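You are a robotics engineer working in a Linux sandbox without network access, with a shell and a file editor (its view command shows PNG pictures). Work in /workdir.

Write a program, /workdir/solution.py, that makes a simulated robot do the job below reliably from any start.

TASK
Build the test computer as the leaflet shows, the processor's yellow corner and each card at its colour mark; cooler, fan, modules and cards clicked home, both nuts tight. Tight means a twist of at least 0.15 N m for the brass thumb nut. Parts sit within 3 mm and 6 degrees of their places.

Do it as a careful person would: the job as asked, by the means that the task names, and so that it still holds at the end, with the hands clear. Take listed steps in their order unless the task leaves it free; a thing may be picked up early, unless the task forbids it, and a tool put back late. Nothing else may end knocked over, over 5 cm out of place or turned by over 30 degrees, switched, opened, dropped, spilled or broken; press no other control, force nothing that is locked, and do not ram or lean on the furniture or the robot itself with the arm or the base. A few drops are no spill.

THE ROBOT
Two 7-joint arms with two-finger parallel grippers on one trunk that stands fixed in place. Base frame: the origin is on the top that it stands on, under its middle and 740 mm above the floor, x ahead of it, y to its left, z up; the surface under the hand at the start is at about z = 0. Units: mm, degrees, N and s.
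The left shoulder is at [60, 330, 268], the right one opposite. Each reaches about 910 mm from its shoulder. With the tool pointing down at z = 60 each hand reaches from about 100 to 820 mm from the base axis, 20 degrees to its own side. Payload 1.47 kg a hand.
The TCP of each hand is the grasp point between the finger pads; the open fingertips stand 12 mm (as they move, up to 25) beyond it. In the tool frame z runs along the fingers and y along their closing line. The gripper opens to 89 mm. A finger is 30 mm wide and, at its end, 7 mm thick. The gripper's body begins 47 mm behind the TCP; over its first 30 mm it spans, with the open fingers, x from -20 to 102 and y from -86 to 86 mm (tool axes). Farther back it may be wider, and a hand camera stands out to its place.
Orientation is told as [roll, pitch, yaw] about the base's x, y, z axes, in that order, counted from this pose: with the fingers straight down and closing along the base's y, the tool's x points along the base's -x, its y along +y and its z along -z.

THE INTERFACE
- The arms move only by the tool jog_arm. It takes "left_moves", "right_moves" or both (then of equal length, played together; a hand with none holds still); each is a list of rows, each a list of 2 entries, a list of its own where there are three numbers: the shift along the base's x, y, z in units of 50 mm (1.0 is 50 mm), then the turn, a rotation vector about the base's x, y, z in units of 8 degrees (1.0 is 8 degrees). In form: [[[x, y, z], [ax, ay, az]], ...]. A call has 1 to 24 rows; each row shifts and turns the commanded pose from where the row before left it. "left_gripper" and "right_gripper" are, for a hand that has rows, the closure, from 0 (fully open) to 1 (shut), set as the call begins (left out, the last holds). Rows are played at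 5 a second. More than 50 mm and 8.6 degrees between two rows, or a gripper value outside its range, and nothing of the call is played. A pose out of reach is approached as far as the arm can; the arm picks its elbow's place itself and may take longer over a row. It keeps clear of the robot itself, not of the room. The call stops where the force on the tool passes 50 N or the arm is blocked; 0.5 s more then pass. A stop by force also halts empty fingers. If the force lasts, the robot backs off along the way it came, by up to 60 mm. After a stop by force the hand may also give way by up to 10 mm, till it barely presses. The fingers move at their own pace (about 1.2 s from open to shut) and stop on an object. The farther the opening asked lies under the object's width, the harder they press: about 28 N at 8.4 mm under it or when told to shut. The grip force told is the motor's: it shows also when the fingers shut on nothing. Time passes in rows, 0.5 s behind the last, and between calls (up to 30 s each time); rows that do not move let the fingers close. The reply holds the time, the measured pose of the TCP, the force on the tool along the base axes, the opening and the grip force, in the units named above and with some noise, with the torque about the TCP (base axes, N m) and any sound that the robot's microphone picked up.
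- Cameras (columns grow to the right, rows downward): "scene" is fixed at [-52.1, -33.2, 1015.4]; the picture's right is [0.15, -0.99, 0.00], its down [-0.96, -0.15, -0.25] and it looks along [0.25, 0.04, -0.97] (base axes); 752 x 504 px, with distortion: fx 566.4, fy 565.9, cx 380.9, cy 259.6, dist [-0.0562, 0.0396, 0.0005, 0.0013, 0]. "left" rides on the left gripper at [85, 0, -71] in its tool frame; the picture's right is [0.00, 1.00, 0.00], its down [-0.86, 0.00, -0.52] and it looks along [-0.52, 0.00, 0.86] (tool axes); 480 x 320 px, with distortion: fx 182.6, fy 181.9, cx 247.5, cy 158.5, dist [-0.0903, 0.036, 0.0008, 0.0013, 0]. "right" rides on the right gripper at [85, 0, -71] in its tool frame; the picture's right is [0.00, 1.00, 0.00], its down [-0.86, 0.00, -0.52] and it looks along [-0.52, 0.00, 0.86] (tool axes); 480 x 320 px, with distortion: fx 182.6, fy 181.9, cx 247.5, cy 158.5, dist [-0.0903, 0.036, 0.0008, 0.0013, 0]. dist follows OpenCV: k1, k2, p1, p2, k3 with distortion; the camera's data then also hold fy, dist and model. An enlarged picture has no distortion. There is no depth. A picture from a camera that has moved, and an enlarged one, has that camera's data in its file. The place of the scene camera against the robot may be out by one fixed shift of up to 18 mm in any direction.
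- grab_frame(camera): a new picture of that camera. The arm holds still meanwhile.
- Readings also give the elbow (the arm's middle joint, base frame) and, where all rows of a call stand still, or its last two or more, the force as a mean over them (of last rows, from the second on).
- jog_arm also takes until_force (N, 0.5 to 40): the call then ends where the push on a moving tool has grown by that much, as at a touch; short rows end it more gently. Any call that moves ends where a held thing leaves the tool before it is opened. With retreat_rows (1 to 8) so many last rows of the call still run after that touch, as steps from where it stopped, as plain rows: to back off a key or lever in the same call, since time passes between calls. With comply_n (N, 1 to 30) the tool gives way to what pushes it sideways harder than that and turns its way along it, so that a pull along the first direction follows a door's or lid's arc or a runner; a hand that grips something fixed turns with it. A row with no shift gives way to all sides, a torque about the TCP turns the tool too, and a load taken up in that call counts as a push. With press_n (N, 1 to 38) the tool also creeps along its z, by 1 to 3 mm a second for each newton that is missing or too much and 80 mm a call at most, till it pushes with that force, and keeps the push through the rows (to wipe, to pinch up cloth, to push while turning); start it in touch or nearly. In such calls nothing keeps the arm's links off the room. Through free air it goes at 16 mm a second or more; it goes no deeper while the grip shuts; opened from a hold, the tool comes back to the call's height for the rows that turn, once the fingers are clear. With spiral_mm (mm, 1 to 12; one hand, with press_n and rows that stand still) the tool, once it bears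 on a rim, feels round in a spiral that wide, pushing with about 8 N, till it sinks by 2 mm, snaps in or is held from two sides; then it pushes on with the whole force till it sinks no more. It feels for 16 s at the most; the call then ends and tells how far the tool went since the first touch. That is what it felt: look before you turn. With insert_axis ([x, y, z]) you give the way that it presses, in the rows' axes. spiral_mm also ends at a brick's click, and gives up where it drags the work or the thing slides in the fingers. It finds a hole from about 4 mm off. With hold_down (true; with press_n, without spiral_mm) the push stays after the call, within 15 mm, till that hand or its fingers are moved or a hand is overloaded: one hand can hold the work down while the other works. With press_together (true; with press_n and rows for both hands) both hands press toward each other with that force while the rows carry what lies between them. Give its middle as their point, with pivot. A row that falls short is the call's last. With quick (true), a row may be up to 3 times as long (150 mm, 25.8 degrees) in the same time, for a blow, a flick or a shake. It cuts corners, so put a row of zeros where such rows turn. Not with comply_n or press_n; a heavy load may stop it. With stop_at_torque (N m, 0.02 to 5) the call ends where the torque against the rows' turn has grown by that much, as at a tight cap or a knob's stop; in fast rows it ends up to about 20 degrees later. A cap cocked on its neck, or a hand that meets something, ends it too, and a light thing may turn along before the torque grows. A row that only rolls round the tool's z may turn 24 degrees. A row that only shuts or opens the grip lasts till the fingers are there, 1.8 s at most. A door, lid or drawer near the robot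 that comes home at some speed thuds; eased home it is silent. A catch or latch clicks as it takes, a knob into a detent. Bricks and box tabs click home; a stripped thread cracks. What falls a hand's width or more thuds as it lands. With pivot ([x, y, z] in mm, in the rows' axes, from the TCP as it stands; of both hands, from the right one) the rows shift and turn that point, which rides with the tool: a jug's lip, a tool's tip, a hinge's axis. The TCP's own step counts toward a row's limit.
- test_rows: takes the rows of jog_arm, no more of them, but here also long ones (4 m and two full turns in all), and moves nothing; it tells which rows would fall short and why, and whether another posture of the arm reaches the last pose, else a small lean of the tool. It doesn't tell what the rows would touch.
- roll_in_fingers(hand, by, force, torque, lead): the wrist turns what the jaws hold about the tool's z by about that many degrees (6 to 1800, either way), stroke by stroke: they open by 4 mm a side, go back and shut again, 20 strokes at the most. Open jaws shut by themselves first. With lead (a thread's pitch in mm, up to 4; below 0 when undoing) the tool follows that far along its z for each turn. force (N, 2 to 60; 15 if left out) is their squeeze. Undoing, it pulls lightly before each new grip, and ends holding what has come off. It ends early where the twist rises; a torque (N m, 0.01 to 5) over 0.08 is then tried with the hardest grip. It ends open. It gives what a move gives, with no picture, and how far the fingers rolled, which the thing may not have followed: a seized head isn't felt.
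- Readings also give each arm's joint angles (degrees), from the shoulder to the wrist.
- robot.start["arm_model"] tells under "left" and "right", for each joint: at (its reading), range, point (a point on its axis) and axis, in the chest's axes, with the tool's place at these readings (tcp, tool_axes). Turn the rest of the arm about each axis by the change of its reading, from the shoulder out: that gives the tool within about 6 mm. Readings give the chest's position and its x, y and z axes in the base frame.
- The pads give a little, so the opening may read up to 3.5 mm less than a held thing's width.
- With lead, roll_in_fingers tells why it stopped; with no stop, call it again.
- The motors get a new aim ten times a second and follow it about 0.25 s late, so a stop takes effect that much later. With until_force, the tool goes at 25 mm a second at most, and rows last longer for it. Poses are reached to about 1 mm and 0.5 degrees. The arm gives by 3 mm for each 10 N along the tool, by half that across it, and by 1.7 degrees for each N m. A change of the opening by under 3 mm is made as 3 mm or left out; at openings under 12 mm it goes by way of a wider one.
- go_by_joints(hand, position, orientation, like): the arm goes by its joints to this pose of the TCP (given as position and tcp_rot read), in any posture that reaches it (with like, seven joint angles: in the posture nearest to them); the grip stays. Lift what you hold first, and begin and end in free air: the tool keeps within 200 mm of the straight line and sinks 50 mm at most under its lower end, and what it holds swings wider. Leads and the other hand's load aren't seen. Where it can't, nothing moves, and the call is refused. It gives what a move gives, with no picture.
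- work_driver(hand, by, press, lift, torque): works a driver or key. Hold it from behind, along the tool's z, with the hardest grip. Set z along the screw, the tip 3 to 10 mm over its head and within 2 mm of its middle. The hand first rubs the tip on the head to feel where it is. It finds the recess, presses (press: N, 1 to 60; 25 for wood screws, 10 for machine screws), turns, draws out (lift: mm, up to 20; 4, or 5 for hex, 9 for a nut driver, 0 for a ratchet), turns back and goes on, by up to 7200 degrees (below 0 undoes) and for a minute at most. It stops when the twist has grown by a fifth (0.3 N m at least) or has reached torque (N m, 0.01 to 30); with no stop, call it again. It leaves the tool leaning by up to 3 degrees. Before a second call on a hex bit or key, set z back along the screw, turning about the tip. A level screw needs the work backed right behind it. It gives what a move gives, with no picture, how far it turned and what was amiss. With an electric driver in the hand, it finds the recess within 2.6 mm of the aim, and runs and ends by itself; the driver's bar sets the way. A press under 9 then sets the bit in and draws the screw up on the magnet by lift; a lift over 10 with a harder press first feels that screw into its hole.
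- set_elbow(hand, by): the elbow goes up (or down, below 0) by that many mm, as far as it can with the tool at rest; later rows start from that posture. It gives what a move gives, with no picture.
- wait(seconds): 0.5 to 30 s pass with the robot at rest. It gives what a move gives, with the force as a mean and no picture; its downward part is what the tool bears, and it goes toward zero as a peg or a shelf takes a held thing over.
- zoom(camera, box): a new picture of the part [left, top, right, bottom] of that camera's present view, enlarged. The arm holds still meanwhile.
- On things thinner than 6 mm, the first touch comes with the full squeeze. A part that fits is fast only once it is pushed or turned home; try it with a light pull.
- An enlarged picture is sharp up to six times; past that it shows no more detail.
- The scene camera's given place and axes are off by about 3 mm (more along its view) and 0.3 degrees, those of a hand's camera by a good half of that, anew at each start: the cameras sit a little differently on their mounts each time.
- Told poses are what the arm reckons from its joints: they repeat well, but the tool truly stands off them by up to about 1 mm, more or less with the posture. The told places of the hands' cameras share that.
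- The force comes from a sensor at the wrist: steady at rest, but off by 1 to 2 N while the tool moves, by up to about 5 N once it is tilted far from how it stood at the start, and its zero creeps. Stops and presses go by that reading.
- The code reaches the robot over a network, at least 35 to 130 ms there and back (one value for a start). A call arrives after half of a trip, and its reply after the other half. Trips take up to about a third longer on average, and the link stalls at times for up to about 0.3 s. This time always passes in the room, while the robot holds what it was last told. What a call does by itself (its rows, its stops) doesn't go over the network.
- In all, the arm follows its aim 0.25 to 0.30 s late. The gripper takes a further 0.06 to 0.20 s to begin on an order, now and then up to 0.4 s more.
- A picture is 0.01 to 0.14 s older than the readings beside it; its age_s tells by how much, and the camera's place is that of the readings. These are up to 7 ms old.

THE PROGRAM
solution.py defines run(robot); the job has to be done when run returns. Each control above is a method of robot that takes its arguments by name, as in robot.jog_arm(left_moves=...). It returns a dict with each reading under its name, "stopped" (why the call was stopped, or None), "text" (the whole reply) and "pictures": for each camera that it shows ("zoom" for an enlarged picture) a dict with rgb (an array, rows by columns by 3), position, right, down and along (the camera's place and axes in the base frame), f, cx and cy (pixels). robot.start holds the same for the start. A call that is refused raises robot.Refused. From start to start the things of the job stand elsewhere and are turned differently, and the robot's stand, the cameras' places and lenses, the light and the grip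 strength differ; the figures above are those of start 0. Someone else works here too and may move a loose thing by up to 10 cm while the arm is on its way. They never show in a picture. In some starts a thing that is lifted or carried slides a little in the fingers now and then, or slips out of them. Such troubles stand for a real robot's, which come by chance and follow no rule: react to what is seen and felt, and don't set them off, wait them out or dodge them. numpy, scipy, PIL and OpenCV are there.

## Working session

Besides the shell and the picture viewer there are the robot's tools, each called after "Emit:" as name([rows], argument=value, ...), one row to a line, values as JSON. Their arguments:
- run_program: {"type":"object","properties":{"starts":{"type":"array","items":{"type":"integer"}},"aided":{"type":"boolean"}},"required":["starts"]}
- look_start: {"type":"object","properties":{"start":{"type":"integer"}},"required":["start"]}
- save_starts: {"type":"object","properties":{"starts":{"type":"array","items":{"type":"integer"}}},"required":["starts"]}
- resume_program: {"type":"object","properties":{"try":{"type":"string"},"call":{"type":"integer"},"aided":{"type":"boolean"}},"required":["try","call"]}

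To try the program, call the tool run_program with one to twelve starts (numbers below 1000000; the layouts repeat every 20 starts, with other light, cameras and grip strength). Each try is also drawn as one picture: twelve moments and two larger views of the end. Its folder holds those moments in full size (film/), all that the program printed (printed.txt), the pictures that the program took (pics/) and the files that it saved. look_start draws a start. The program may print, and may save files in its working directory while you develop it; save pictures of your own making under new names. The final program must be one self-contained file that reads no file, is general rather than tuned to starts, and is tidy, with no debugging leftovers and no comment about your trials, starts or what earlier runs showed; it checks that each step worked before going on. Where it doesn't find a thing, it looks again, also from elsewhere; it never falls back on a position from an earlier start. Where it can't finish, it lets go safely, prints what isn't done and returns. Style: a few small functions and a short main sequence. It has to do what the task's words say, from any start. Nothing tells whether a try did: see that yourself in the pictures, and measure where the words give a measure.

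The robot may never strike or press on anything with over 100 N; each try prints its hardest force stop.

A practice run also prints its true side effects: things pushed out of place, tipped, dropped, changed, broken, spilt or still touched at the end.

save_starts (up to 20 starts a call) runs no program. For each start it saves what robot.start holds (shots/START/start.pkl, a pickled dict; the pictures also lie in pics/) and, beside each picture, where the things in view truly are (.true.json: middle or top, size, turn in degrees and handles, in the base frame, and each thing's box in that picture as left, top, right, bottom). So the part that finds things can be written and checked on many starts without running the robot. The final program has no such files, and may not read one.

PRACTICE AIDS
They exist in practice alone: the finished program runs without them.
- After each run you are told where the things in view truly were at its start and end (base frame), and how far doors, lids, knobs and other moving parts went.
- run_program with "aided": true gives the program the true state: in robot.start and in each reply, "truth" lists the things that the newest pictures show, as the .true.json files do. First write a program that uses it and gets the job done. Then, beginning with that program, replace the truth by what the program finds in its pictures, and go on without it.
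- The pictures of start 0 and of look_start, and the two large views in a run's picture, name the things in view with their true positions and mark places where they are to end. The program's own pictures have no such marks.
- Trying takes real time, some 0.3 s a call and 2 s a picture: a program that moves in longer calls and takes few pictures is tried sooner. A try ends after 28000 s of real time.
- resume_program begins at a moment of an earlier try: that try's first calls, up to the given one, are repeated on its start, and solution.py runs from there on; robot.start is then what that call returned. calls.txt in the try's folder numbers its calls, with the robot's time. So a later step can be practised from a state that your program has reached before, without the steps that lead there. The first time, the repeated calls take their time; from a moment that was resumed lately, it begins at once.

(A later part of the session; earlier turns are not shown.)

```bash
cd /workdir && cat src/d_*.py src/e_*.py
```

```text
# ---------------------------------------------------------------- seeing

def facing(edges, sight):
    """For edges seen along these lines: whether the left face shows, and whether the edge stands out."""
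    along, left, right = ((edges[:, k:k + 3] * sight).sum(1) for k in (3, 6, 9))
    grazed = (np.abs(along) > 0.97) | (right == 0) & (left < 0.2)
    return left > 1e-6, ((left > 1e-6) != (right > 1e-6)) & ~grazed


class View:
    """An enlarged picture with its camera, and the hand that hides part of it."""

    def __init__(self, picture, camera, hand):
        self.rgb = picture['rgb'].astype(np.float32)
        self.f, self.centre = picture['f'], np.array([picture['cx'], picture['cy']])
        self.camera, self.eye, self.hand = camera, camera[:3, 3], hand

    def move(self, change):
        self.camera = change @ self.camera
        self.eye = self.camera[:3, 3]

    def project(self, points):
        local = (points - self.eye) @ self.camera[:3, :3]
        return local[..., :2] / np.maximum(local[..., 2:], 1) * self.f + self.centre

    def ground(self, spots, height):
        """Where the rays through these spots of the picture come down to this height."""
        rays = (spots - self.centre) / self.f @ self.camera[:3, :2].T + self.camera[:3, 2]
        return self.eye + rays * (height - self.eye[2]) / np.minimum(rays[..., 2:], -0.01)

    def cover(self, solids, margin):
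        """A mask of the solids in the picture, grown by so many pixels."""
        mask = np.zeros(self.rgb.shape[:2], np.uint8)
        for pose, boxes in solids:
            for row in boxes:
                corners = apply(pose, skin([row], 1e4))
                if ((corners - self.eye) @ self.camera[:3, 2]).min() > 20:
                    cv2.fillConvexPoly(mask, cv2.convexHull(np.rint(self.project(corners)).astype(np.int32)), 1)
        grow = cv2.dilate if margin > 0 else cv2.erode
        return grow(mask, np.ones((3, 3)), iterations=abs(margin)) > 0

    def colours(self, points):
        u, v = np.rint(self.project(points)).astype(int).clip(0, np.array(self.rgb.shape[1::-1]) - 1).T
        return self.rgb[v, u]

    def shows(self, points, solids):
        spots = self.project(points)
        shown = ((spots > 3) & (spots < np.array(self.rgb.shape[1::-1]) - 4)).all(1)
        shown[shown] = ~hidden_by(solids + self.hand, self.eye, points[shown])
        return shown

    def edges(self, shape, pose, solids):
        """The shape's edges that show here: their points, their normals in the picture, and their signs."""
        points = apply(pose, shape.edges[:, :3])
        sight = unit(apply(inv(pose), self.eye) - shape.edges[:, :3])
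        left, keep = facing(shape.edges, sight)
        keep[keep] = self.shows(points[keep], solids + [(pose, shape.boxes)])
        rows, points = shape.edges[keep], points[keep]
        along = unit(self.project(points + rows[:, 3:6] @ pose[:3, :3].T * 0.1) - self.project(points))
        return rows[:, :3], along[:, ::-1] * (1, -1), rows[:, 12] * np.where(left[keep], 1, -1)

    def nearest_edges(self, spots, normals, signs, reach):
        """For each spot, how far along its normal the picture has a matching edge, and whether it has one."""
        steps = np.arange(-np.ceil(reach) - 3, np.ceil(reach) + 3.1, 0.5)
        sideways = normals[:, None, None, ::-1] * (1, -1) * np.arange(-2, 3)[:, None]
        grid = (spots[:, None, None] + normals[:, None, None] * steps[:, None, None] + sideways).astype(np.float32)
        strips = cv2.remap(self.rgb, grid.reshape(len(spots), -1, 2), None, cv2.INTER_LINEAR,
                           borderMode=cv2.BORDER_REPLICATE).reshape(*grid.shape[:3], 3)
        slopes = 2 * gaussian_filter1d(strips, 1.5, axis=1, order=1)
        slope = slopes.mean(2)
        strength = np.linalg.norm(slope, axis=2) * (slope.sum(2) * signs[:, None] >= 0)
        ragged = np.linalg.norm(slopes.std(2), axis=2)
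        peaks = (strength >= np.roll(strength, 1, 1)) & (strength > np.roll(strength, -1, 1))
        peaks &= (np.abs(steps) <= reach + 0.25) & (strength > FAINT) & (strength > 2 * ragged)
        best = (peaks * np.sqrt(strength) * np.exp(-(steps / reach) ** 2)).argmax(1).clip(1, len(steps) - 2)
        rows = np.arange(len(spots))
        before, at, after = (strength[rows, best + k] for k in (-1, 0, 1))
        return steps[best] + 0.25 * (before - after) / np.minimum(before - 2 * at + after, -1e-6), peaks[rows, best]


FAINT = 3.0
SURE = 0.4    # the share of a thing's edges that must show where it is taken to be
Match = namedtuple('Match', 'pose share least')    # least: the share among those that run in the worst direction
TURNS = np.concatenate([(Rotation.from_euler('z', yaw, degrees=True) * Rotation.create_group('O')).as_matrix()
                        for yaw in range(0, 90, 9)] + [Rotation.random(2500, random_state=0).as_matrix()])


def edge_maps(rgb):
    """Four layers that tell, whatever the contrast, which way the picture's edges run and which side is brighter."""
    smooth = cv2.GaussianBlur(rgb, (0, 0), 0.7)
    gx, gy = cv2.Sobel(smooth, -1, 1, 0) / 8, cv2.Sobel(smooth, -1, 0, 1) / 8
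    xx, xy, yy = (gx * gx).sum(2), (gx * gy).sum(2), (gy * gy).sum(2)
    scale = 2 * cv2.GaussianBlur(xx + yy, (0, 0), 1.6) + FAINT ** 2
    root = np.sqrt(3 * scale)
    return np.dstack([(xx - yy) / scale, 2 * xy / scale, gx.sum(2) / root, gy.sum(2) / root])


def edge_weights(normals, signs):
    """What each of those layers should hold at edges with these normals."""
    x, y = normals.T
    return np.c_[np.c_[x * x - y * y, 2 * x * y] * (signs == 0)[:, None], normals * signs[:, None]].astype(np.float32)


def placed(poses, points):
    return points @ poses[:, :3, :3].transpose(0, 2, 1) + poses[:, None, :3, 3]


class Guess:
    """A pose and how far it may be out: shifts along and turns about the axes of a pivot."""

    def __init__(self, pose, pivot, doubt):
        self.pose, self.pivot, self.doubt = pose, pivot, np.array(doubt, float)

    def changed(self, changes):
        moves = np.tile(np.eye(4), (len(changes), 1, 1))
        moves[:, :3, :3] = Rotation.from_rotvec(changes[:, 3:], degrees=True).as_matrix()
        moves[:, :3, 3] = changes[:, :3]
        return self.pivot @ moves @ (inv(self.pivot) @ self.pose)


def search(shape, views, guess, solids):
    """The change of the guess that lays the shape's edges best on the pictures' edges."""
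    doubt, cues = guess.doubt, []
    for view in views:
        points, normals, signs = view.edges(shape, guess.pose, solids)
        some = random.permutation(len(points))[:160]
        pixels = view.f / np.linalg.norm(apply(guess.pose, shape.middle) - view.eye)
        cues.append((view, edge_maps(view.rgb), points[some], edge_weights(normals, signs)[some], pixels))
    leaders, count = np.zeros((1, 6)), max(sum(len(cue[2]) for cue in cues), 1)
    for spread in (1, 0.45, 0.2, 0.1, 0.05):
        changes = np.r_[leaders, random.choice(leaders, 2500) + random.normal(size=(2500, 6)) * doubt * spread]
        poses, scores = guess.changed(changes), np.zeros(len(changes))
        for view, maps, points, weights, pixels in cues:
            blur = max(0.5, 0.2 * spread * doubt[:3].max() * pixels)
            u, v = np.rint(view.project(placed(poses, points))).astype(int).T
            layers = cv2.GaussianBlur(maps, (0, 0), blur)[v.clip(0, len(maps) - 1), u.clip(0, maps.shape[1] - 1)]
            scores += np.einsum('pnk,pk->n', layers, weights) * np.hypot(1, blur / 1.3) / count
        order = np.argsort(0.008 * ((changes / doubt) ** 2).sum(1) - scores)
        leaders = changes[order[:round(10 + 50 * spread)]]
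    return leaders[0]


def polish(shape, views, guess, solids, change):
    """Draws the shape's edges onto the nearest ones in the pictures; tells what it found."""
    stiffness = guess.doubt ** -2
    for reach in (3, 2, 1.5, 1.5):
        poses = guess.changed(change + np.r_[np.zeros((1, 6)), 0.01 * np.eye(6)])
        slopes, misses, seen = np.zeros((0, 6)), np.zeros(0), np.zeros(0, bool)
        for view in views:
            points, normals, signs = view.edges(shape, poses[0], solids)
            if len(points):
                spots = view.project(placed(poses, points))
                miss, found = view.nearest_edges(spots[0], normals, signs, reach)
                slopes = np.r_[slopes, ((spots[1:] - spots[0]) * normals).sum(2).T / 0.01]
                misses, seen = np.r_[misses, miss], np.r_[seen, found]
        step = np.zeros(6)
        for _ in range(5):
            weighted = slopes.T * seen / (1 + ((misses - slopes @ step) / (0.3 * reach)) ** 2) / (1 + len(seen) / 40)
            step = np.linalg.solve(weighted @ slopes + np.diag(stiffness), weighted @ misses - stiffness * change)
        change = change + step
    seen &= np.abs(misses - slopes @ step) < 1
    shifts = slopes[:, :2]
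    least = eigh(shifts[seen].T @ shifts[seen], shifts.T @ shifts + 10 * np.eye(2), eigvals_only=True)[0]
    return Match(guess.changed(change[None])[0], seen.sum() / max(len(seen), 25), least)


def fit(shape, views, guess, solids):
    starts = np.zeros(6), search(shape, views, guess, solids)
    return max((polish(shape, views, guess, solids, start) for start in starts), key=lambda match: match.share)


def contrast(view, shape, pose):
    """How little the colours within the shape's outline have in common with those round it, from 0 to 1."""
    logs = np.log(view.rgb + 30)
    colours = np.dstack([logs.mean(2) * 0.75 - 3.4, np.diff(logs)])
    hull = cv2.convexHull(np.rint(view.project(apply(pose, shape.hull))).astype(np.int32))
    outside = cv2.fillConvexPoly(np.ones(logs.shape[:2], np.uint8), hull, 0)
    away = cv2.distanceTransform(outside, cv2.DIST_L2, 3)
    regions = view.cover([(pose, shape.boxes)], -1), (away > 1.5) & (away < 2.5 + 0.1 * np.sqrt((outside == 0).sum()))
    counts = [np.histogramdd(colours[region], 24, [(-0.9, 0.9)] * 3)[0] / max(region.sum(), 1) for region in regions]
    return 1 - np.minimum(*(gaussian_filter(count, 0.6) for count in counts)).sum()


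def coarse_maps(view, blur):
    """The directions of the picture's edges, at a scale of so many pixels, with little regard to soft shadows."""
    logs = 180 * np.log(view.rgb + 30)
    maps = sum(edge_maps(cv2.GaussianBlur(picture, (0, 0), blur / 3) - 0.7 * cv2.GaussianBlur(picture, (0, 0), 3 * blur))
               for picture in (view.rgb, logs - logs.mean(2, keepdims=True)))
    return cv2.GaussianBlur(maps[..., :2], (0, 0), 0.8 * blur)


def likely_poses(shape, view, place, reach, bed):
    """For standing, leaning, lying and overturned, the poses near the place and on the bed that suit the picture best."""
    pixels = view.f / np.linalg.norm(place - view.eye)
    blur = max(shape.radius * pixels / 16, 1)
    maps, steps = coarse_maps(view, blur), np.arange(-reach * pixels, reach * pixels, 1.5 * blur)
    shifts = np.stack(np.meshgrid(steps, steps), -1).reshape(-1, 2)
    edges, found = random.permutation(shape.edges)[:300], []
    for turn in TURNS:
        middle = view.ground(view.project(place), bed - ((shape.skin - shape.middle) @ turn[2]).min())
        rows = edges[facing(edges, unit((view.eye - middle) @ turn + shape.middle - edges[:, :3]))[1]]
        points = (rows[:, :3] - shape.middle) @ turn.T + middle
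        spots = view.project(points)
        x, y = unit(view.project(points + rows[:, 3:6] @ turn.T * 0.1) - spots).T
        ways = np.c_[y * y - x * x, -2 * x * y]
        ways /= 1 + ways @ ways.mean(0, keepdims=True).T    # rare directions count for more
        layers = cv2.remap(maps, (spots + shifts[:, None]).astype(np.float32), None, cv2.INTER_NEAREST)
        scores = layers.reshape(len(shifts), -1) @ ways.ravel() / np.sqrt((ways ** 2).sum() + 10)
        found.append((scores.max(), view.ground(view.project(middle) + shifts[scores.argmax()], middle[2]), turn))
    found.sort(key=by_worth, reverse=True)
    for low, high in itertools.pairwise((0, 5, 30, 75, 105, 175, 181)):
        taken = []
        for _, middle, turn in found:
            axes = turn[:, 2] if shape is NUT else turn
            if low <= tilt_of(turn) < high and len(taken) < 4 and all(np.abs(axes - old).max() > 0.3 for old in taken):
                taken.append(axes)
                pose = frame(middle - turn @ shape.middle)
                pose[:3, :3] = turn
                yield pose


# ---------------------------------------------------------------- moving

CEILING = 128    # nothing on the table but the leaflet reaches this height
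OPEN = 89
TOO_TIGHT = -4   # the least margin that an arm can work with
TABLE = (np.eye(4), box((-300, 900), (-900, 900), (-100, 0))[None])
LOW_AIR = (np.eye(4), box((-300, 900), (-900, 900), (-100, CEILING))[None])
STILL = [[0, 0, 0], [0, 0, 0]]


def camera_of(picture):
    camera = frame(picture['position'])
    camera[:3, :3] = np.c_[picture['right'], picture['down'], picture['along']]
    return camera


def above(tool, part=None, place=None):
    """The tool's pose, raised till it, and a part at this place in it, hang clear of everything."""
    points = np.r_[skin(hand_boxes(18), 200), apply(place, part.shape.skin) if part else np.zeros((0, 3))]
    return raised(tool, max(CEILING + 15 - apply(tool, points)[:, 2].min(), 0))


class Arm:
    def __init__(self, robot, side, room):
        self.robot, self.side, self.room = robot, side, room
        self.chain, self.sounds, self.refused = Chain(robot.start, side), '', []
        self.read(robot.start)
        self.pose[:3, :3] = self.chain.tcp[:3, :3]
        self.aim, self.lens = self.pose, robot.start['pictures'][side]
        self.told_mount = self.mount = inv(self.pose) @ camera_of(self.lens)

    def read(self, reply):
        self.reply, self.gap = reply, reply[self.side + '_finger_gap']
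        self.sounds += ''.join(line for line in reply['text'].splitlines() if line.startswith('heard'))
        self.joints = np.array(reply[self.side + '_joint angles'])
        self.force = np.array(reply[self.side + '_contact_force'])
        turn = Rotation.from_euler('xyz', reply[self.side + '_tcp_rot'], degrees=True)
        self.pose = frame(reply[self.side + '_position'], turn.as_rotvec(degrees=True)) @ DOWN

    def call(self, control, **arguments):
        self.read(getattr(self.robot, control)(**arguments))
        return self.reply['stopped']

    def play(self, rows, gap=None, **options):
        if gap is not None:
            options[self.side + '_gripper'] = float(np.clip(1 - gap / OPEN, 0, 1))
        return self.call('jog_arm', **{self.side + '_moves': rows}, **options)

    def jog(self, goal, pace=30, **options):
        """Goes straight to the goal, pace mm to a row; tells why it stopped, if it did."""
        shift, turn = goal[:3, 3] - self.aim[:3, 3], turn_between(self.aim, goal)
        count = int(np.clip(max(np.linalg.norm(shift) / pace, np.linalg.norm(turn) / 6) + 1, 1, 22))
        stopped = self.play([[list(shift / count / 50), list(turn / count / 8)]] * count + [STILL] * 2, **options)
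        self.aim = self.pose if stopped else goal
        return stopped

    def glide(self, goal, pace=30, within=1.2, **options):
        """Goes straight to the goal, and corrects till the hand is within so many mm of it."""
        for _ in range(5):
            if self.jog(goal, pace, **options):
                raise Trouble(f'the {self.side} hand met something')
            miss = np.linalg.norm(self.pose[:3, 3] - goal[:3, 3])
            if miss < within and np.linalg.norm(turn_between(self.pose, goal)) < 0.5:
                return
            self.aim = self.pose
        if miss > within + 1.5:
            raise Trouble(f'the {self.side} hand was held up')

    def touch(self, goal, force=4):
        """Goes slowly toward the goal till something pushes back; tells how far above the goal it ended."""
        self.jog(goal, 2, until_force=force)
        return self.pose[2, 3] - goal[2, 3]

    def yield_through(self, rows, **options):
        """Plays rows in which the hand gives way to what it touches."""
        stopped = self.play(rows, **options)
        self.aim = self.pose
        return stopped

    def feel_round(self):
        """Presses lightly and feels round in a spiral till what the hand holds sinks in."""
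        self.yield_through([STILL] * 4, press_n=10, spiral_mm=4, insert_axis=[0, 0, -1])

    def relax(self):
        """Takes away the push that a pressing call has left."""
        self.yield_through([STILL] * 6, press_n=1, comply_n=1, insert_axis=[0, 0, -1])

    def twist(self, angle, **options):
        """Turns the hand clockwise with what it grips; tells whether the torque stopped it almost at once."""
        start, count = self.pose, int(angle / 6)
        stopped = self.yield_through([[[0, 0, 0], [0, 0, -angle / count / 8]]] * count, comply_n=1.5, **options)
        return 'torque' in (stopped or '') and np.linalg.norm(turn_between(start, self.pose)) < 20

    def rise(self):
        """Goes straight up, gently at first, till the fingers and what they hold are clear of everything."""
        top = above(self.aim, self.load(), self.load() and self.load().place)
        if top[2, 3] > self.aim[2, 3] + 5:
            self.jog(backed(self.aim, min(20, top[2, 3] - self.aim[2, 3])), 6)
            self.glide(frame(self.aim[:3, 3] * (1, 1, 0) - top[:3, 3] * (1, 1, 0)) @ top, within=3)

    def grip(self, gap):
        self.play([STILL] * int(4 + abs(gap - self.gap) / 12), gap)

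    def bear_down(self, force, floor, rock=0):
        """Pushes down, ever harder up to this force, till a click is heard or the hand is at the floor.

        The hand rocks by so many mm along its x. The push slants toward the shoulder, since the loaded arm bends
        away from it, and gives way to what pushes it sideways. It ends early if the hand skids. The push stays.
        """
        start, unloaded, push = self.pose[:3, 3], self.force, np.zeros(3)
        inward = unit((self.chain.points[0] - start) * (1, 1, 0))
        swing = np.diff(np.sin(np.linspace(0, 2 * np.pi, 9)))[:, None] * rock * unit(self.pose[:3, 0] * (1, 1, 0))
        while push[2] < force and self.pose[2, 3] > floor and not self.clicked():
            shift = 3 * (0.4 * inward - UP) + 0.35 * push * (1, 1, 0)
            stopped = self.play([[list(row / 50), [0, 0, 0]] for row in shift / 8 + swing] + [STILL] * 2)
            self.aim, push = self.pose if stopped else frame(shift) @ self.aim, self.force - unloaded
            if stopped or np.linalg.norm((self.pose[:3, 3] - start)[:2]) > 4:
                return

    def ease(self):
        """Takes the strain off the hand where it stands."""
        self.jog(self.pose, 3)

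    def clicked(self):
        return max(self.sounds.rfind('snap'), self.sounds.rfind('click')) > self.sounds.rfind('pop')

    def load(self):
        return next((thing for thing in self.room.things if thing.base is self), None)

    def margins(self, joints, solids):
        """How much room each posture leaves the arm, in mm beyond what it needs."""
        chain, other = self.chain, self.room.other(self)
        balls, links = chain.balls(joints), (chain.owner > 0) & (chain.owner < 6)
        shunned = chain.owner < (6 if other.load() and not other.load().ready else 7)    # hands may meet to pass a part
        return np.min([chain.own_clearance(balls) - 15, 3 * (chain.slack(joints) - 4),
                       ball_gaps(balls, chain.radii, other.chain.balls(other.joints[None])[:, shunned], chain.radii[shunned]) - 15,
                       (balls[..., 1] - chain.radii).min(1) - self.room.wall,
                       (distance_to(solids, balls[:, links]) - chain.radii[links]).min(1) - 10,
                       *(3 * np.abs(joints - posture)[:, :6].max(1) - 45 for posture in self.refused)], 0)

    def follow(self, joints, poses):
        """Where these postures end as the hand goes through the poses, and their least margins on the way."""
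        margins, solids = np.full(len(joints), 35.), [TABLE, STAND, self.room.leaflet] + self.room.solids()[:1]
        for pose in poses:
            joints, reached = self.chain.solve(pose, joints, 10)
            bent = 2 * (joints[:, [3, 5]] - (35, 15)).min(1)
            forward = ((160, 130) - np.abs(joints[:, [0, 2]])).min(1) / 2
            margins = np.min([margins, self.margins(joints, solids), bent, forward, np.where(reached, 35, -1e3)], 0)
        return joints, margins

    def posture_for(self, poses):
        """The posture at the first pose from which the hand best goes through the others, and its margin."""
        joints = self.chain.postures(poses[-1])
        if not len(joints):
            return None, -1e3
        joints, margins = self.follow(joints, poses[::-1])
        best = (margins - 0.04 * np.abs(joints[:, 2]) - 0.01 * np.abs(joints - self.joints).sum(1)).argmax()
        return joints[best], margins[best]

    def route(self, posture):
        """Postures on the way to this one, between which the joints can turn evenly without touching anything."""
        load, solids = self.load(), [LOW_AIR, self.room.leaflet]
        points = skin(hand_boxes(self.gap), 60)
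        if load:
            points = np.r_[points, apply(load.place, skin(load.shape.boxes, 60))]

        def room_at(path):
            return np.minimum(self.margins(path, solids), distance_to(solids, placed(self.chain.tools(path), points)).min(1))

        def is_free(start, end):
            room = room_at(np.linspace(start, end, int(np.abs(end - start).max() / 6) + 2))
            return room.min() >= min(room[0] - 2, room[-1] - 2, 8)

        def extended(ways, stop):
            nearest = sorted(ways, key=lambda way: 40 * len(way) + np.abs(way[-1] - stop).max())[:3]
            return next((way + [stop] for way in nearest if is_free(way[-1], stop)), None)

        if is_free(self.joints, posture):
            return [posture]
        trees = [[self.joints]], [[posture]]
        for spread in np.linspace(5, 50, 1000):
            stop = self.joints + (posture - self.joints) * random.uniform(0.2, 0.8) + random.normal(size=7) * spread * 0.6
            stop[[1, 3]] -= spread * random.uniform(0, 0.6)
            if stop[5] > 15 and room_at(stop[None])[0] > 8:
                out, back = ways = [extended(tree, stop) for tree in trees]
                if out and back:
                    return out[1:] + back[-2::-1]
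                for tree, way in zip(trees, ways):
                    tree.extend([way] if way else [])
        raise Trouble(f'the {self.side} arm has no free way')

    def travel(self, posture, goal):
        """Goes through the free air above the work to this posture, which has the hand at the goal."""
        stops, steps = [self.joints] + self.route(posture), []
        for a, b in zip(stops, stops[1:]):
            steps.extend(np.linspace(a, b, int((np.abs(b - a) / (60, 40, 60, 40, 60, 40, 150)).max()) + 2)[1:])
        for like, pose in zip(steps, [*self.chain.tools(np.array(steps))[:-1], goal]):
            angles = Rotation.from_matrix((pose @ DOWN)[:3, :3]).as_euler('xyz', degrees=True)
            try:
                stopped = self.call('go_by_joints', hand=self.side, position=list(pose[:3, 3]), orientation=list(angles),
                                    like=list(like))
            except self.robot.Refused:
                self.refused.append(like)
                raise
            self.aim = self.pose if stopped else pose
            if stopped:
                raise Trouble(f'the {self.side} arm was stopped on its way')

    def go(self, goal):
        posture, margin = self.posture_for([goal])
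        if margin < 0:
            raise Trouble(f'the {self.side} arm cannot get there')
        self.travel(posture, goal)

    def park(self):
        """Goes high over its side of the table, with the shoulder turned as far out of the way as the room allows."""
        place = upright(345, -350 * self.chain.mirror, 500, 180) @ DOWN
        if np.abs(self.aim - place).max() > 1e-6:
            joints, margins = self.follow(self.chain.postures(place), [place])
            self.travel(joints[(10 * np.minimum(margins, 0) - np.abs(joints[:, 0] - 65)).argmax()], place)

    def look(self, point, span):
        """An enlarged picture that shows about span mm to either side of the point."""
        x, y, depth = apply(inv(self.pose @ self.mount), point)
        half = np.clip(self.lens['f'] * span / depth, 27, 159) * np.array([1.5, 1])
        bend = 1 - 0.06 * min((x * x + y * y) / depth ** 2, 1)
        middle = np.array([x, y]) / depth * bend * self.lens['f'] + (self.lens['cx'], self.lens['cy'])
        middle = np.clip(middle, half, (480, 320) - half)
        picture = self.robot.zoom(camera=self.side, box=[*(middle - half), *(middle + half)])['pictures']['zoom']
        self.pose = camera_of(picture) @ inv(self.told_mount)
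        return View(picture, self.pose @ self.mount, [(self.pose, hand_boxes(self.gap))])

    def look_twice(self, point, *spans):
        """For each span, two views of the point from either side of where the hand is."""
        pairs = [[self.aim @ frame((0, aside, 0)) for aside in pair] for pair in ((-25, 25), (-40, 0), (40, 0))]
        views = []
        for pose in max(pairs, key=lambda pair: min(self.follow(self.joints[None], pair)[1][0], 10)):
            self.glide(pose, within=3)
            views.append([self.look(point, span) for span in spans])
        return list(zip(*views))

    def calibrate(self):
        """Finds the camera's true place on the hand from its view of the open fingers."""
        views = [self.look(apply(self.pose, (0, y, 0)), 22) for y in (-47, 47)]
        for view in views:
            view.hand = []
        seen, share, _ = fit(FINGERS, views, Guess(self.pose, self.pose, (2, 2, 2, 0.2, 0.02, 0.2)), [])
        if share > 0.7:
            self.mount = inv(seen) @ self.pose @ self.mount
```

```bash
cd /workdir && cat src/f_*.py src/g_*.py
```

```text
# ---------------------------------------------------------------- the things of the job

NOWHERE = upright(0, 0, -2000)
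STROKE = 120    # how far the wrist turns a nut at a time


class Thing:
    """A thing with its place on what carries it: another thing, a hand, or None for the room."""

    def __init__(self, name, shape, base=None, place=NOWHERE):
        self.name, self.shape, self.base, self.place = name, shape, base, place

    @property
    def pose(self):
        return self.place if self.base is None else self.base.pose @ self.place

    @property
    def middle(self):
        return apply(self.pose, self.shape.middle)

    @property
    def found(self):
        return self.pose[2, 3] > -1000

    def set(self, pose, base):
        self.base, self.place = base, pose if base is None else inv(base.pose) @ pose


def is_edgewise(grip):
    """Whether the fingers close on a part's top and bottom."""
    return abs(grip[2, 1]) > 0.8


@dataclass
class Kind:
    shape: Shape
    width: float        # between the fingers
    tips: tuple         # heights on the part for the fingertips, the firmest first
    grip_yaws: tuple
    pitch: int          # how far the hand may lean about its closing line
    seat_yaws: tuple    # the turns in which it fits
    entry: float        # from first touching its seat to home
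    force: float = 0    # the most that it may take to click home

    def __post_init__(self):
        self.is_board = self.width < 4
        self.core = self.shape.skin[:, 2].min() / 2 * UP if self.is_board else self.shape.middle

    def width_in(self, grip):
        return -2 * self.core[2] if is_edgewise(grip) else self.width

    def opening_for(self, grip):
        return self.width_in(grip) + (17 if self.shape is CARD and not is_edgewise(grip) else 10)

    def grips(self):
        """The tool's poses in which the part can be fitted, each after its worth."""
        pitches, asides = range(-self.pitch, self.pitch + 1, 10), (0, -15, 15) if self.is_board else (0,)
        for tips, yaw, pitch, aside in itertools.product(self.tips, self.grip_yaws, pitches, asides):
            pads = upright(0, aside, tips + 13 * abs(np.sin(np.radians(pitch))), yaw) @ DOWN @ frame(turn=(0, pitch, 0))
            worth = 80 - 0.5 * abs(pitch) - 20 * self.tips.index(tips) - abs(aside)
            yield worth, pads @ frame((0, 0, -fingertip(self.width)))


KINDS = {'processor': Kind(PROCESSOR, 45, (-2.5, -0.5), (0, 180), 0, (0,), 6),
         'cooler': Kind(COOLER, 52, (3, 12), (0, 180), 20, (0, 180), 9, 30),
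         'fan': Kind(FAN, 50, (1.5, 5), (0, 90, 180, 270), 20, (0, 90, 180, 270), 7.5, 30),
         'regulator': Kind(REGULATOR, 1.6, (-13, -9), (90, 270), 30, (0,), 7, 22),
         'memory module': Kind(MEMORY, 3.6, (-22, -17), (90, 270), 40, (-90, 90), 6, 22),
         'card': Kind(CARD, 1.6, (-16, -11), (90, 270), 30, (0,), 9, 22),
         'clamp bar': Kind(BAR, 14, (1,), (0, 180), 20, (0, 180), 19.5),
         'nut': Kind(NUT, 24, (1, 5.5), range(0, 360, 30), 0, range(0, 360, 30), 12)}


class Part(Thing):
    def __init__(self, kind, seat, holder=None, home=NOWHERE):
        super().__init__(kind, KINDS[kind].shape, holder, home)
        self.kind, self.seat, self.done, self.last_seen = KINDS[kind], seat, False, None
        self.ready, self.failed = False, []    # whether it can be fitted as it is held; grips that came to nothing

    @property
    def foot(self):
        return upright(0, 0, self.shape.skin[:, 2].min() + 3)

    @property
    def bed(self):
        return apply(self.pose, self.shape.hull)[:, 2].min()

    @property
    def gripped_pose(self):
        """Its pose once the fingers have shut on it: a board that leans in its slot stands up."""
        foot, rights = self.pose @ self.foot, self.kind.is_board and tilt_of(self.pose) < 7
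        return upright(*foot[:3, 3], yaw_of(foot)) @ inv(self.foot) if rights else self.pose

    def lose(self):
        self.last_seen = self.middle if self.found else self.last_seen
        self.set(NOWHERE, None)


class Room:
    def __init__(self, robot):
        self.robot, self.chassis = robot, Thing('chassis', CHASSIS)
        chips, cards = self.holders = Thing('chip holder', CHIP_HOLDER), Thing('card holder', CARD_HOLDER)
        self.parts = [
            Part('processor', (*SOCKET, 24), chips, upright(-60, -10, 20)),
            Part('cooler', (*SOCKET, 28.5), chips, upright(-45, 62, 21)),
            Part('fan', (*SOCKET, 58.3), chips, upright(12, -10, 14)),
            Part('regulator', (*REGULATOR_SLOT, 59), chips, upright(70, 58, 54)),
            *(Part('memory module', (*slot, 48), chips, upright(-35, y, 43.3, -90))
              for slot, y in zip(MEMORY_SLOTS, (-66, -98))),
            *(Part('card', seat, cards, upright(x, -8.5, 84.3)) for seat, x in zip(CARD_SEATS, (-75, -30, 15))),
            Part('clamp bar', (*np.mean(STUDS, 0), 98.2), cards, upright(70, -3, 19, 90)),
            *(Part('nut', (*stud, 106)) for stud in STUDS)]
        self.things = [self.chassis, *self.holders, *self.parts]
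        self.arms = [Arm(robot, side, self) for side in ('right', 'left')]
        self.marks, self.before = {}, {}    # the card seat for each colour; each hand's last wide view
        self.put_leaflet(420, 0)

    def put_leaflet(self, front, yaw):
        self.leaflet = upright(front, 0, 0, yaw) @ frame(turn=(0, 26, 0)), box((0, 200), (-330, 420), (0, 300))[None]

    @property
    def wall(self):
        """How far to the right the arms may go: the wall stands beyond the stand, and beyond all that is on the table."""
        return min(-505, *(part.middle[1] - 45 for part in self.parts))

    def other(self, arm):
        return self.arms[arm is self.arms[0]]

    def solids(self, *without):
        return [(thing.pose, thing.shape.boxes) for thing in self.things if thing.found and thing not in without]

    def obstacles(self, *without):
        return self.solids(*without) + COLUMNS + [STAND, self.leaflet]

    def hand_room(self, tool, gap, part):
        """How far a hand that has come down to this pose keeps from everything but the part."""
        boxes, way = hand_boxes(gap), [backed(tool, distance) for distance in (0, 15, 30, 50)]
        points = np.concatenate([apply(pose, skin(boxes, 12)) for pose in way[::2]])
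        others = np.concatenate([apply(thing.pose, thing.shape.skin) for thing in self.things if thing is not part])
        others = others[(np.linalg.norm(others - tool[:3, 3], axis=1) < 170) & (others[:, 2] > points[:, 2].min() - 8)]
        solids = near(self.solids(part) + [TABLE, STAND, self.leaflet], tool[:3, 3], 200)
        return min(distance_to(solids, points).min(), distance_to([(pose, boxes) for pose in way], others).min(initial=99))


def approach(room, arm, part, pose, grip, turns=()):
    """How much room the arm has to hold the part at this pose, and to turn it so; and the posture to come from."""
    tool = pose @ grip
    way = [above(backed(tool, 50), part, inv(grip)), backed(tool, 50), tool]
    space = 5 + 10 * room.hand_room(tool, part.kind.width_in(grip) + 10, part)
    if space < 2 * TOO_TIGHT:
        return space, None
    posture, margin = arm.posture_for(way + [pose @ upright(0, 0, 0, turn) @ grip for turn in turns])
    return min(margin, space), posture


def best_seat(room, arm, part, grip):
    """The room that the arm has at the seat, the posture to come from, and the part's pose on the chassis."""
    best = -1e4, None, None
    for yaw in part.kind.seat_yaws:
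        seat, turns = upright(*part.seat, yaw), (-STROKE / 2, -STROKE) if part.shape is NUT else ()
        margin, posture = approach(room, arm, part, room.chassis.pose @ seat, grip, turns)
        best = max(best, (margin, posture, seat), key=by_worth)
        if margin > 30:
            break
    return best


# ---------------------------------------------------------------- finding the things

MAP = np.dstack(np.mgrid[0:620:4, -600:600:4]).astype(float)    # places on the table
GREEN, BLUE = (100, 175), (185, 230)                            # hues
BOARD_TURNS = [np.outer(range(-40, 41, 20), (0, 1, 0)), 180 * np.eye(3)] * 2    # a board looks much alike after these
LIKELY = 0.1                                                    # how surely a loose part must be recognised


def measure(room, thing, views, doubt, pivot=None):
    """Corrects the thing's pose from the views; tells whether it was there."""
    pivot = frame(thing.middle) if pivot is None else pivot
    match = fit(thing.shape, views, Guess(thing.pose, pivot, doubt), room.solids(thing))
    if match.share > SURE:
        thing.set(match.pose, thing.base)
    return match.share > SURE


def measure_waiting(room, part, views, doubt):
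    """Measures a part that waits to be picked; a board may lean either way in its slot."""
    if part.base in room.arms:
        return measure(room, part, views, (doubt, 1, 1, 0.5, doubt + 1, doubt + 1), part.pose @ frame(part.kind.core))
    if part.kind.is_board and part.base:
        return measure(room, part, views, (doubt / 1.5, doubt / 1.5, 0.3, 0.2, 3, doubt / 3), part.pose @ part.foot)
    askew = 2 if len(views) > 1 and not part.base else 0.3
    return measure(room, part, views, (doubt, doubt, askew, askew / 2, askew / 2, doubt))


def overlook(room):
    """Parks the arms and takes a wide view from each."""
    for thing in room.chassis, *room.holders:
        if thing.found:
            thing.place = upright(*thing.place[:2, 3], 0, yaw_of(thing.place))
    for arm in sorted(room.arms, key=lambda arm: arm.pose[1, 3] * arm.chain.mirror):
        arm.park()
    return {arm: arm.look((300, -170 * arm.chain.mirror, 0), 290) for arm in room.arms}


def nearest_first(room, point):
    return sorted(room.arms, key=lambda arm: np.linalg.norm(arm.pose[:3, 3] - point))


def balanced(view):
    """The view's picture without its colour cast, taking the table for grey."""
    return (view.rgb * 128 / np.median(view.rgb, (0, 1))).astype(np.float32)


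def has_hue(rgb, hues):
    hue, saturation, _ = cv2.split(cv2.cvtColor(rgb, cv2.COLOR_RGB2HSV))
    return (hues[0] < hue) & (hue < hues[1]) & (saturation > 0.15)


def mapped(view, picture, height):
    """A picture of the view laid out on the map, as if all that it shows were at this height."""
    spots = view.project(np.dstack([MAP, np.full(MAP.shape[:2], height)])).astype(np.float32)
    return cv2.remap(picture.astype(np.float32), spots, None, cv2.INTER_LINEAR)


def rectangles(views, hues, plate, count):
    """Poses in which a plate, given as a box, best covers what has these hues."""
    mask = np.max([mapped(view, has_hue(balanced(view), hues), plate[2] + plate[5]) for view in views], 0)
    around, scores = np.dstack(np.mgrid[-180:181:4, -180:181:4]), []
    for yaw in range(0, 180, 3):
        out = (np.abs(around @ upright(0, 0, 0, yaw)[:2, :2]) - plate[3:5]).max(2)
        scores.append(cv2.filter2D(mask, -1, 2. * (out < 0) - (out < 12), borderType=cv2.BORDER_CONSTANT))
    scores = np.array(scores)
    for _ in range(count):
        turn, *cell = np.unravel_index(scores.argmax(), scores.shape)
        scores[:, np.linalg.norm(MAP - MAP[*cell], axis=2) < 170] = 0
        for quarter in range(4):
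            yield upright(*MAP[*cell], 0, 3 * turn + 90 * quarter) @ frame(-plate[:3] * (1, 1, 0))


def locate(room, thing, wide):
    """Finds the chassis or a holder, where it was or else by its colour."""
    def check(arm):
        view = arm.look(thing.pose[:3, 3], 170)
        seen = measure(room, thing, [view], (3, 3, 3, 0.1, 0.1, 1.5))
        thing.place = upright(*view.ground(view.project(thing.pose[:3, 3]), 0), yaw_of(thing.pose))
        return seen

    if thing.found and check(nearest_first(room, thing.middle)[0]):
        return
    loaded = Shape(thing.shape.boxes, [thing.shape.edges] + [
        turned(part.shape.edges[::3], part.place) for part in room.parts if part.base is thing])
    plate = (GREEN, CHASSIS.boxes[1], 1) if thing is room.chassis else (BLUE, thing.shape.boxes[0], 2)
    matches = [fit(loaded, [wide[nearest_first(room, pose[:3, 3])[0]]], Guess(pose, pose, (6, 6, 3, 0.1, 0.1, 3)), [])
               for pose in rectangles(wide.values(), *plate)]
    thing.place = max(matches, key=lambda match: match.share).pose
    if not any(map(check, nearest_first(room, thing.middle))):
        thing.place = NOWHERE
        raise Trouble(f'the {thing.name} is not to be seen')


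def sharp(view):
    """Where the view has clear edges."""
    smooth = np.log(cv2.GaussianBlur(balanced(view), (0, 0), 0.8) + 20)
    return cv2.morphologyEx(smooth, cv2.MORPH_GRADIENT, np.ones((3, 3))).max(2) > 0.2


def locate_leaflet(room, wide):
    """Takes the nearest long edge across the far side of the table for the leaflet's foot."""
    edges = np.max([mapped(view, sharp(view) & ~view.cover(room.solids(), 6), 0) for view in wide.values()], 0)
    points, lines = MAP[(edges > 0.3) & (MAP[..., 0] > 360)], [(600, 0, 0)]
    for yaw in range(-10, 11):
        counts = np.bincount((points @ (1, np.tan(np.radians(yaw))) // 4).astype(int))
        lines += [(4 * k, yaw, counts[k]) for k in np.flatnonzero(counts > 45)[:3]]
    nearest = min(lines)[0]
    room.put_leaflet(*max((line for line in lines if line[0] < nearest + 30), key=lambda line: line[2] - line[0] / 2)[:2])


def main_colour(views, points, solids):
    """Which of red, green and blue (0, 1 or 2) the points show most."""
    colours = np.concatenate([view.colours(points[view.shows(points, solids)]) for view in views])
    if len(colours) < 3:
        raise Trouble('a colour is not to be seen')
    return np.median(colours - colours.mean(1, keepdims=True), 0).argmax()


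def read_marks(room):
    middles = [apply(room.chassis.pose, (*mark.mean(0), 15.5)) for mark in MARKS]
    views = [arm.look(middles[1], 150) for arm in room.arms]
    for view in views:
        seen = fit(CHASSIS, [view], Guess(room.chassis.pose, room.chassis.pose, (3, 3, 0.3, 0.1, 0.1, 0.5)), [])
        view.move(room.chassis.pose @ inv(seen.pose))
    spread = np.c_[np.r_[circle(0, 0, 2), circle(0, 0, 4)], np.zeros(24)]
    marks = {main_colour(views, middle + spread, room.solids()): seat for middle, seat in zip(middles, CARD_SEATS)}
    if len(marks) < 3:
        raise Trouble('the colour marks cannot be told apart')
    room.marks = marks


def changes(view, before):
    """Where the view differs from an earlier one from about the same place."""
    spots = np.dstack(np.meshgrid(*map(np.arange, view.rgb.shape[1::-1])))
    source = before.project(view.ground(spots, 15)).astype(np.float32)
    now, then = (np.log(cv2.GaussianBlur(rgb, (0, 0), 0.7) + 30) for rgb in (
        balanced(view), cv2.remap(balanced(before), source, None, cv2.INTER_LINEAR, borderMode=cv2.BORDER_REPLICATE)))
    return np.maximum(now - cv2.dilate(then, np.ones((3, 3))), cv2.erode(then, np.ones((3, 3))) - now).max(2) > 0.15


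def unexplained(room, view, before):
    """Where the view shows something that is not accounted for."""
    odd = sharp(view) & ~view.cover(room.obstacles(), 3)
    for holder in room.holders:
        bare = view.cover([(holder.pose, holder.shape.boxes[:1])], -3) & ~view.cover(room.solids(holder), 5)
        odd |= bare & ~has_hue(cv2.GaussianBlur(balanced(view), (0, 0), 1), BLUE)
    if before:
        odd |= changes(view, before) & view.cover(room.solids(), 3)
    filled = cv2.morphologyEx(odd.astype(np.uint8), cv2.MORPH_CLOSE, np.ones((5, 5)))
    return cv2.morphologyEx(filled, cv2.MORPH_OPEN, np.ones((5, 5)))


def suspects(room, view, before):
    """The places and radii of the things in the view that are not accounted for."""
    blobs = cv2.dilate(unexplained(room, view, before), np.ones((7, 7)))
    for contour in cv2.findContours(blobs, cv2.RETR_EXTERNAL, cv2.CHAIN_APPROX_SIMPLE)[0]:
        middle, radius = cv2.minEnclosingCircle(view.ground(contour[:, 0], 15)[:, :2].astype(np.float32))
        if -50 < middle[0] < 640 and abs(middle[1]) < 620:
            yield np.r_[middle, 15], radius - 6


def recognise(room, part, views, place):
    """How surely the part lies near the place, in any way, from 0 to 1; and its likeliest pose."""
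    shape, solids, slack, eye = part.shape, room.solids(part), 1 + part.shape.radius / 15, views[0].eye
    twins = [other.middle for other in room.parts if other.shape is shape and other is not part]

    def refit(pose, views):
        pivot = frame(apply(pose, shape.middle) - eye) @ views[0].camera
        pose, share, least = fit(shape, views, Guess(pose, pivot, (slack, slack, 6, 7, 7, 7)), solids)
        sight = unit(apply(pose, shape.middle) - eye)
        alone = all(np.linalg.norm(np.cross(twin - eye, sight)) > 9 for twin in twins)
        usual = 1 if tilt_of(pose) < 25 or shape is NUT else 0.85
        return alone * usual * (share + least) / 2 * np.mean([contrast(view, shape, pose) for view in views]) ** 2, pose

    poses = likely_poses(shape, views[0], place, 5 + 7 * slack, part.bed if part.found else 8)
    poses = [pose for _, pose in sorted((refit(pose, views[:1]) for pose in poses), key=by_worth)[-8:]]
    best = max((refit(pose, views) for pose in poses + [part.pose] * int(part.found)), key=by_worth)
    for turns in BOARD_TURNS if part.kind.is_board else ():
        poses = [best[1] @ frame(part.kind.core, turn) @ frame(-part.kind.core) for turn in turns]
        best = max(best, *(refit(pose, views) for pose in poses), key=by_worth)
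    return best


def put_at_rest(room, part, pose, view, doubt=12):
    """Takes this for the loose part's pose: on what lies under it, and the right way round of those that look alike."""
    middle = apply(pose, part.shape.middle)
    if part.shape is BAR and tilt_of(pose) > 90:
        pose = pose @ frame((0, 0, 8), (180, 0, 0))
    if part.shape is REGULATOR and wrong_face(pose, view):
        pose = pose @ upright(0, 0, 0, 180)
    if tilt_of(pose) < 7:
        pose = upright(*middle, yaw_of(pose)) @ frame(-part.shape.middle)
    points, away = apply(pose, part.shape.hull), unit(middle - view.eye)
    steps, solids = np.linspace(-doubt, doubt, 97), near(room.solids(part) + [TABLE], middle, part.shape.radius + 15)
    gaps = np.array([distance_to(solids, points + step * away).min() for step in steps])
    part.set(frame(steps[(np.abs(gaps) + 0.1 * np.abs(steps)).argmin()] * away) @ pose, None)
    if part.shape is NUT:
        part.place = part.pose @ upright(0, 0, 0, np.degrees(np.arctan2(pose[2, 1], pose[2, 0])))
    if part.shape is PROCESSOR and tilt_of(pose) < 60:
        part.place = part.pose @ upright(0, 0, 0, 90 * yellow_corner(part, view))


def wrong_face(pose, view):
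    """Whether the regulator clearly shows its bare back where this pose has its row of components, or the reverse."""
    row, bare = (view.colours(apply(pose, np.linspace((0, -28, z), (0, 28, z))))[:, 0] for z in (-26, -7))
    facing_eye = unit(apply(inv(pose), view.eye))[0]
    return abs(facing_eye) > 0.5 and (facing_eye < 0) != (np.mean(row < 0.7 * bare) > 0.2)


def yellow_corner(part, view):
    """By how many quarter turns the processor's yellow corner is off the one where it is taken to be."""
    patch = np.c_[circle(-17.3, -17.3, 1.2), np.full(12, 2.6)]
    corners = [view.colours(apply(part.pose @ upright(0, 0, 0, 90 * k), patch)) for k in range(4)]
    return np.argmax([np.median(colours[:, 1] - colours[:, 2]) for colours in corners])


def search_from(room, part, wide, before):
    """Looks closer at what these wide views show, the likeliest first; tells whether the part is there."""
    last, places = room.holders[0].middle if part.last_seen is None else part.last_seen, []
    for arm, view in wide.items():
        for place, radius in suspects(room, view, before.get(arm)):
            size = np.exp(-abs(np.log(max(radius, 1) / part.shape.radius)))
            far = np.linalg.norm(place - last) / 2 + np.linalg.norm(place - view.eye)
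            if size > 0.35:
                places.append((far - 400 * size, min(1.5 * size, 1), arm, place))
    best = LIKELY, None, None
    for _, size, arm, place in sorted(places, key=by_worth)[:8]:
        view = arm.look(place, max(85, part.shape.radius + 25))
        worth, pose = recognise(room, part, [view], place)
        best = max(best, (worth * size, pose, view), key=by_worth)
        if best[0] > 0.35:
            break
    if best[2]:
        put_at_rest(room, part, *best[1:])
    return part.found


def search_elsewhere(room, part):
    """Looks for the part from other places than where the arms are parked."""
    for arm, (x, y) in itertools.product(room.arms, ((300, 0), (380, -200), (380, 200), (480, -60))):
        try:
            arm.go(upright(x, y * arm.chain.mirror, 420, 180) @ DOWN)
        except Trouble:
            continue
        found = search_from(room, part, {arm: arm.look(arm.pose[:3, 3] * (0.85, 1, 0), 290)}, {})
        arm.park()
        if found:
            return
    raise Trouble('it is not to be seen')


def survey(room):
    """Finds the chassis, the holders, the leaflet and the parts that wait to be fitted."""
    for arm in room.arms:
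        if arm.mount is arm.told_mount and arm.gap > OPEN - 1:
            arm.calibrate()
    wide = overlook(room)
    for thing in room.chassis, *room.holders:
        locate(room, thing, wide)
    locate_leaflet(room, wide)
    if not room.marks:
        read_marks(room)
    waiting = [part for part in room.parts if part.base not in (room.chassis, *room.arms)]
    for part in waiting:
        if not part.found or not any(is_there(room, arm, part) for arm in nearest_first(room, part.middle)):
            part.lose()
    for part in sorted(waiting, key=lambda part: (part.shape is NUT, part.shape is COOLER)):
        if not part.found:
            search_from(room, part, wide, room.before)


def is_there(room, arm, part):
    view = arm.look(part.middle, max(85, part.shape.radius + 25))
    if not measure_waiting(room, part, [view], 3):
        return False
    if part.shape is PROCESSOR and yellow_corner(part, view):
        put_at_rest(room, part, part.pose, view)
    return True


def inspect(room, part):
    """Finds out from close by just how a loose part lies."""
    def choices():
        for arm, yaw, back in itertools.product(room.arms, range(0, 360, 45), (30, -40)):
            hover = upright(*part.middle[:2], 175 + part.shape.radius, yaw) @ DOWN @ frame((back, 0, 0))
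            posture, margin = arm.posture_for([hover])
            yield margin + back / 10 - np.abs(hover - arm.pose)[:2].sum() / 100, arm, hover, posture

    worth, arm, hover, posture = max(choices(), key=by_worth)
    if worth < -20:
        raise Trouble('it is out of reach')
    arm.travel(posture, hover)
    arm.grip(OPEN)
    views, = arm.look_twice(part.middle, part.shape.radius + 30)
    worth, pose = recognise(room, part, views, part.middle)
    if worth < LIKELY:
        raise Trouble('it is not where it was')
    put_at_rest(room, part, pose, views[0], 4)
```

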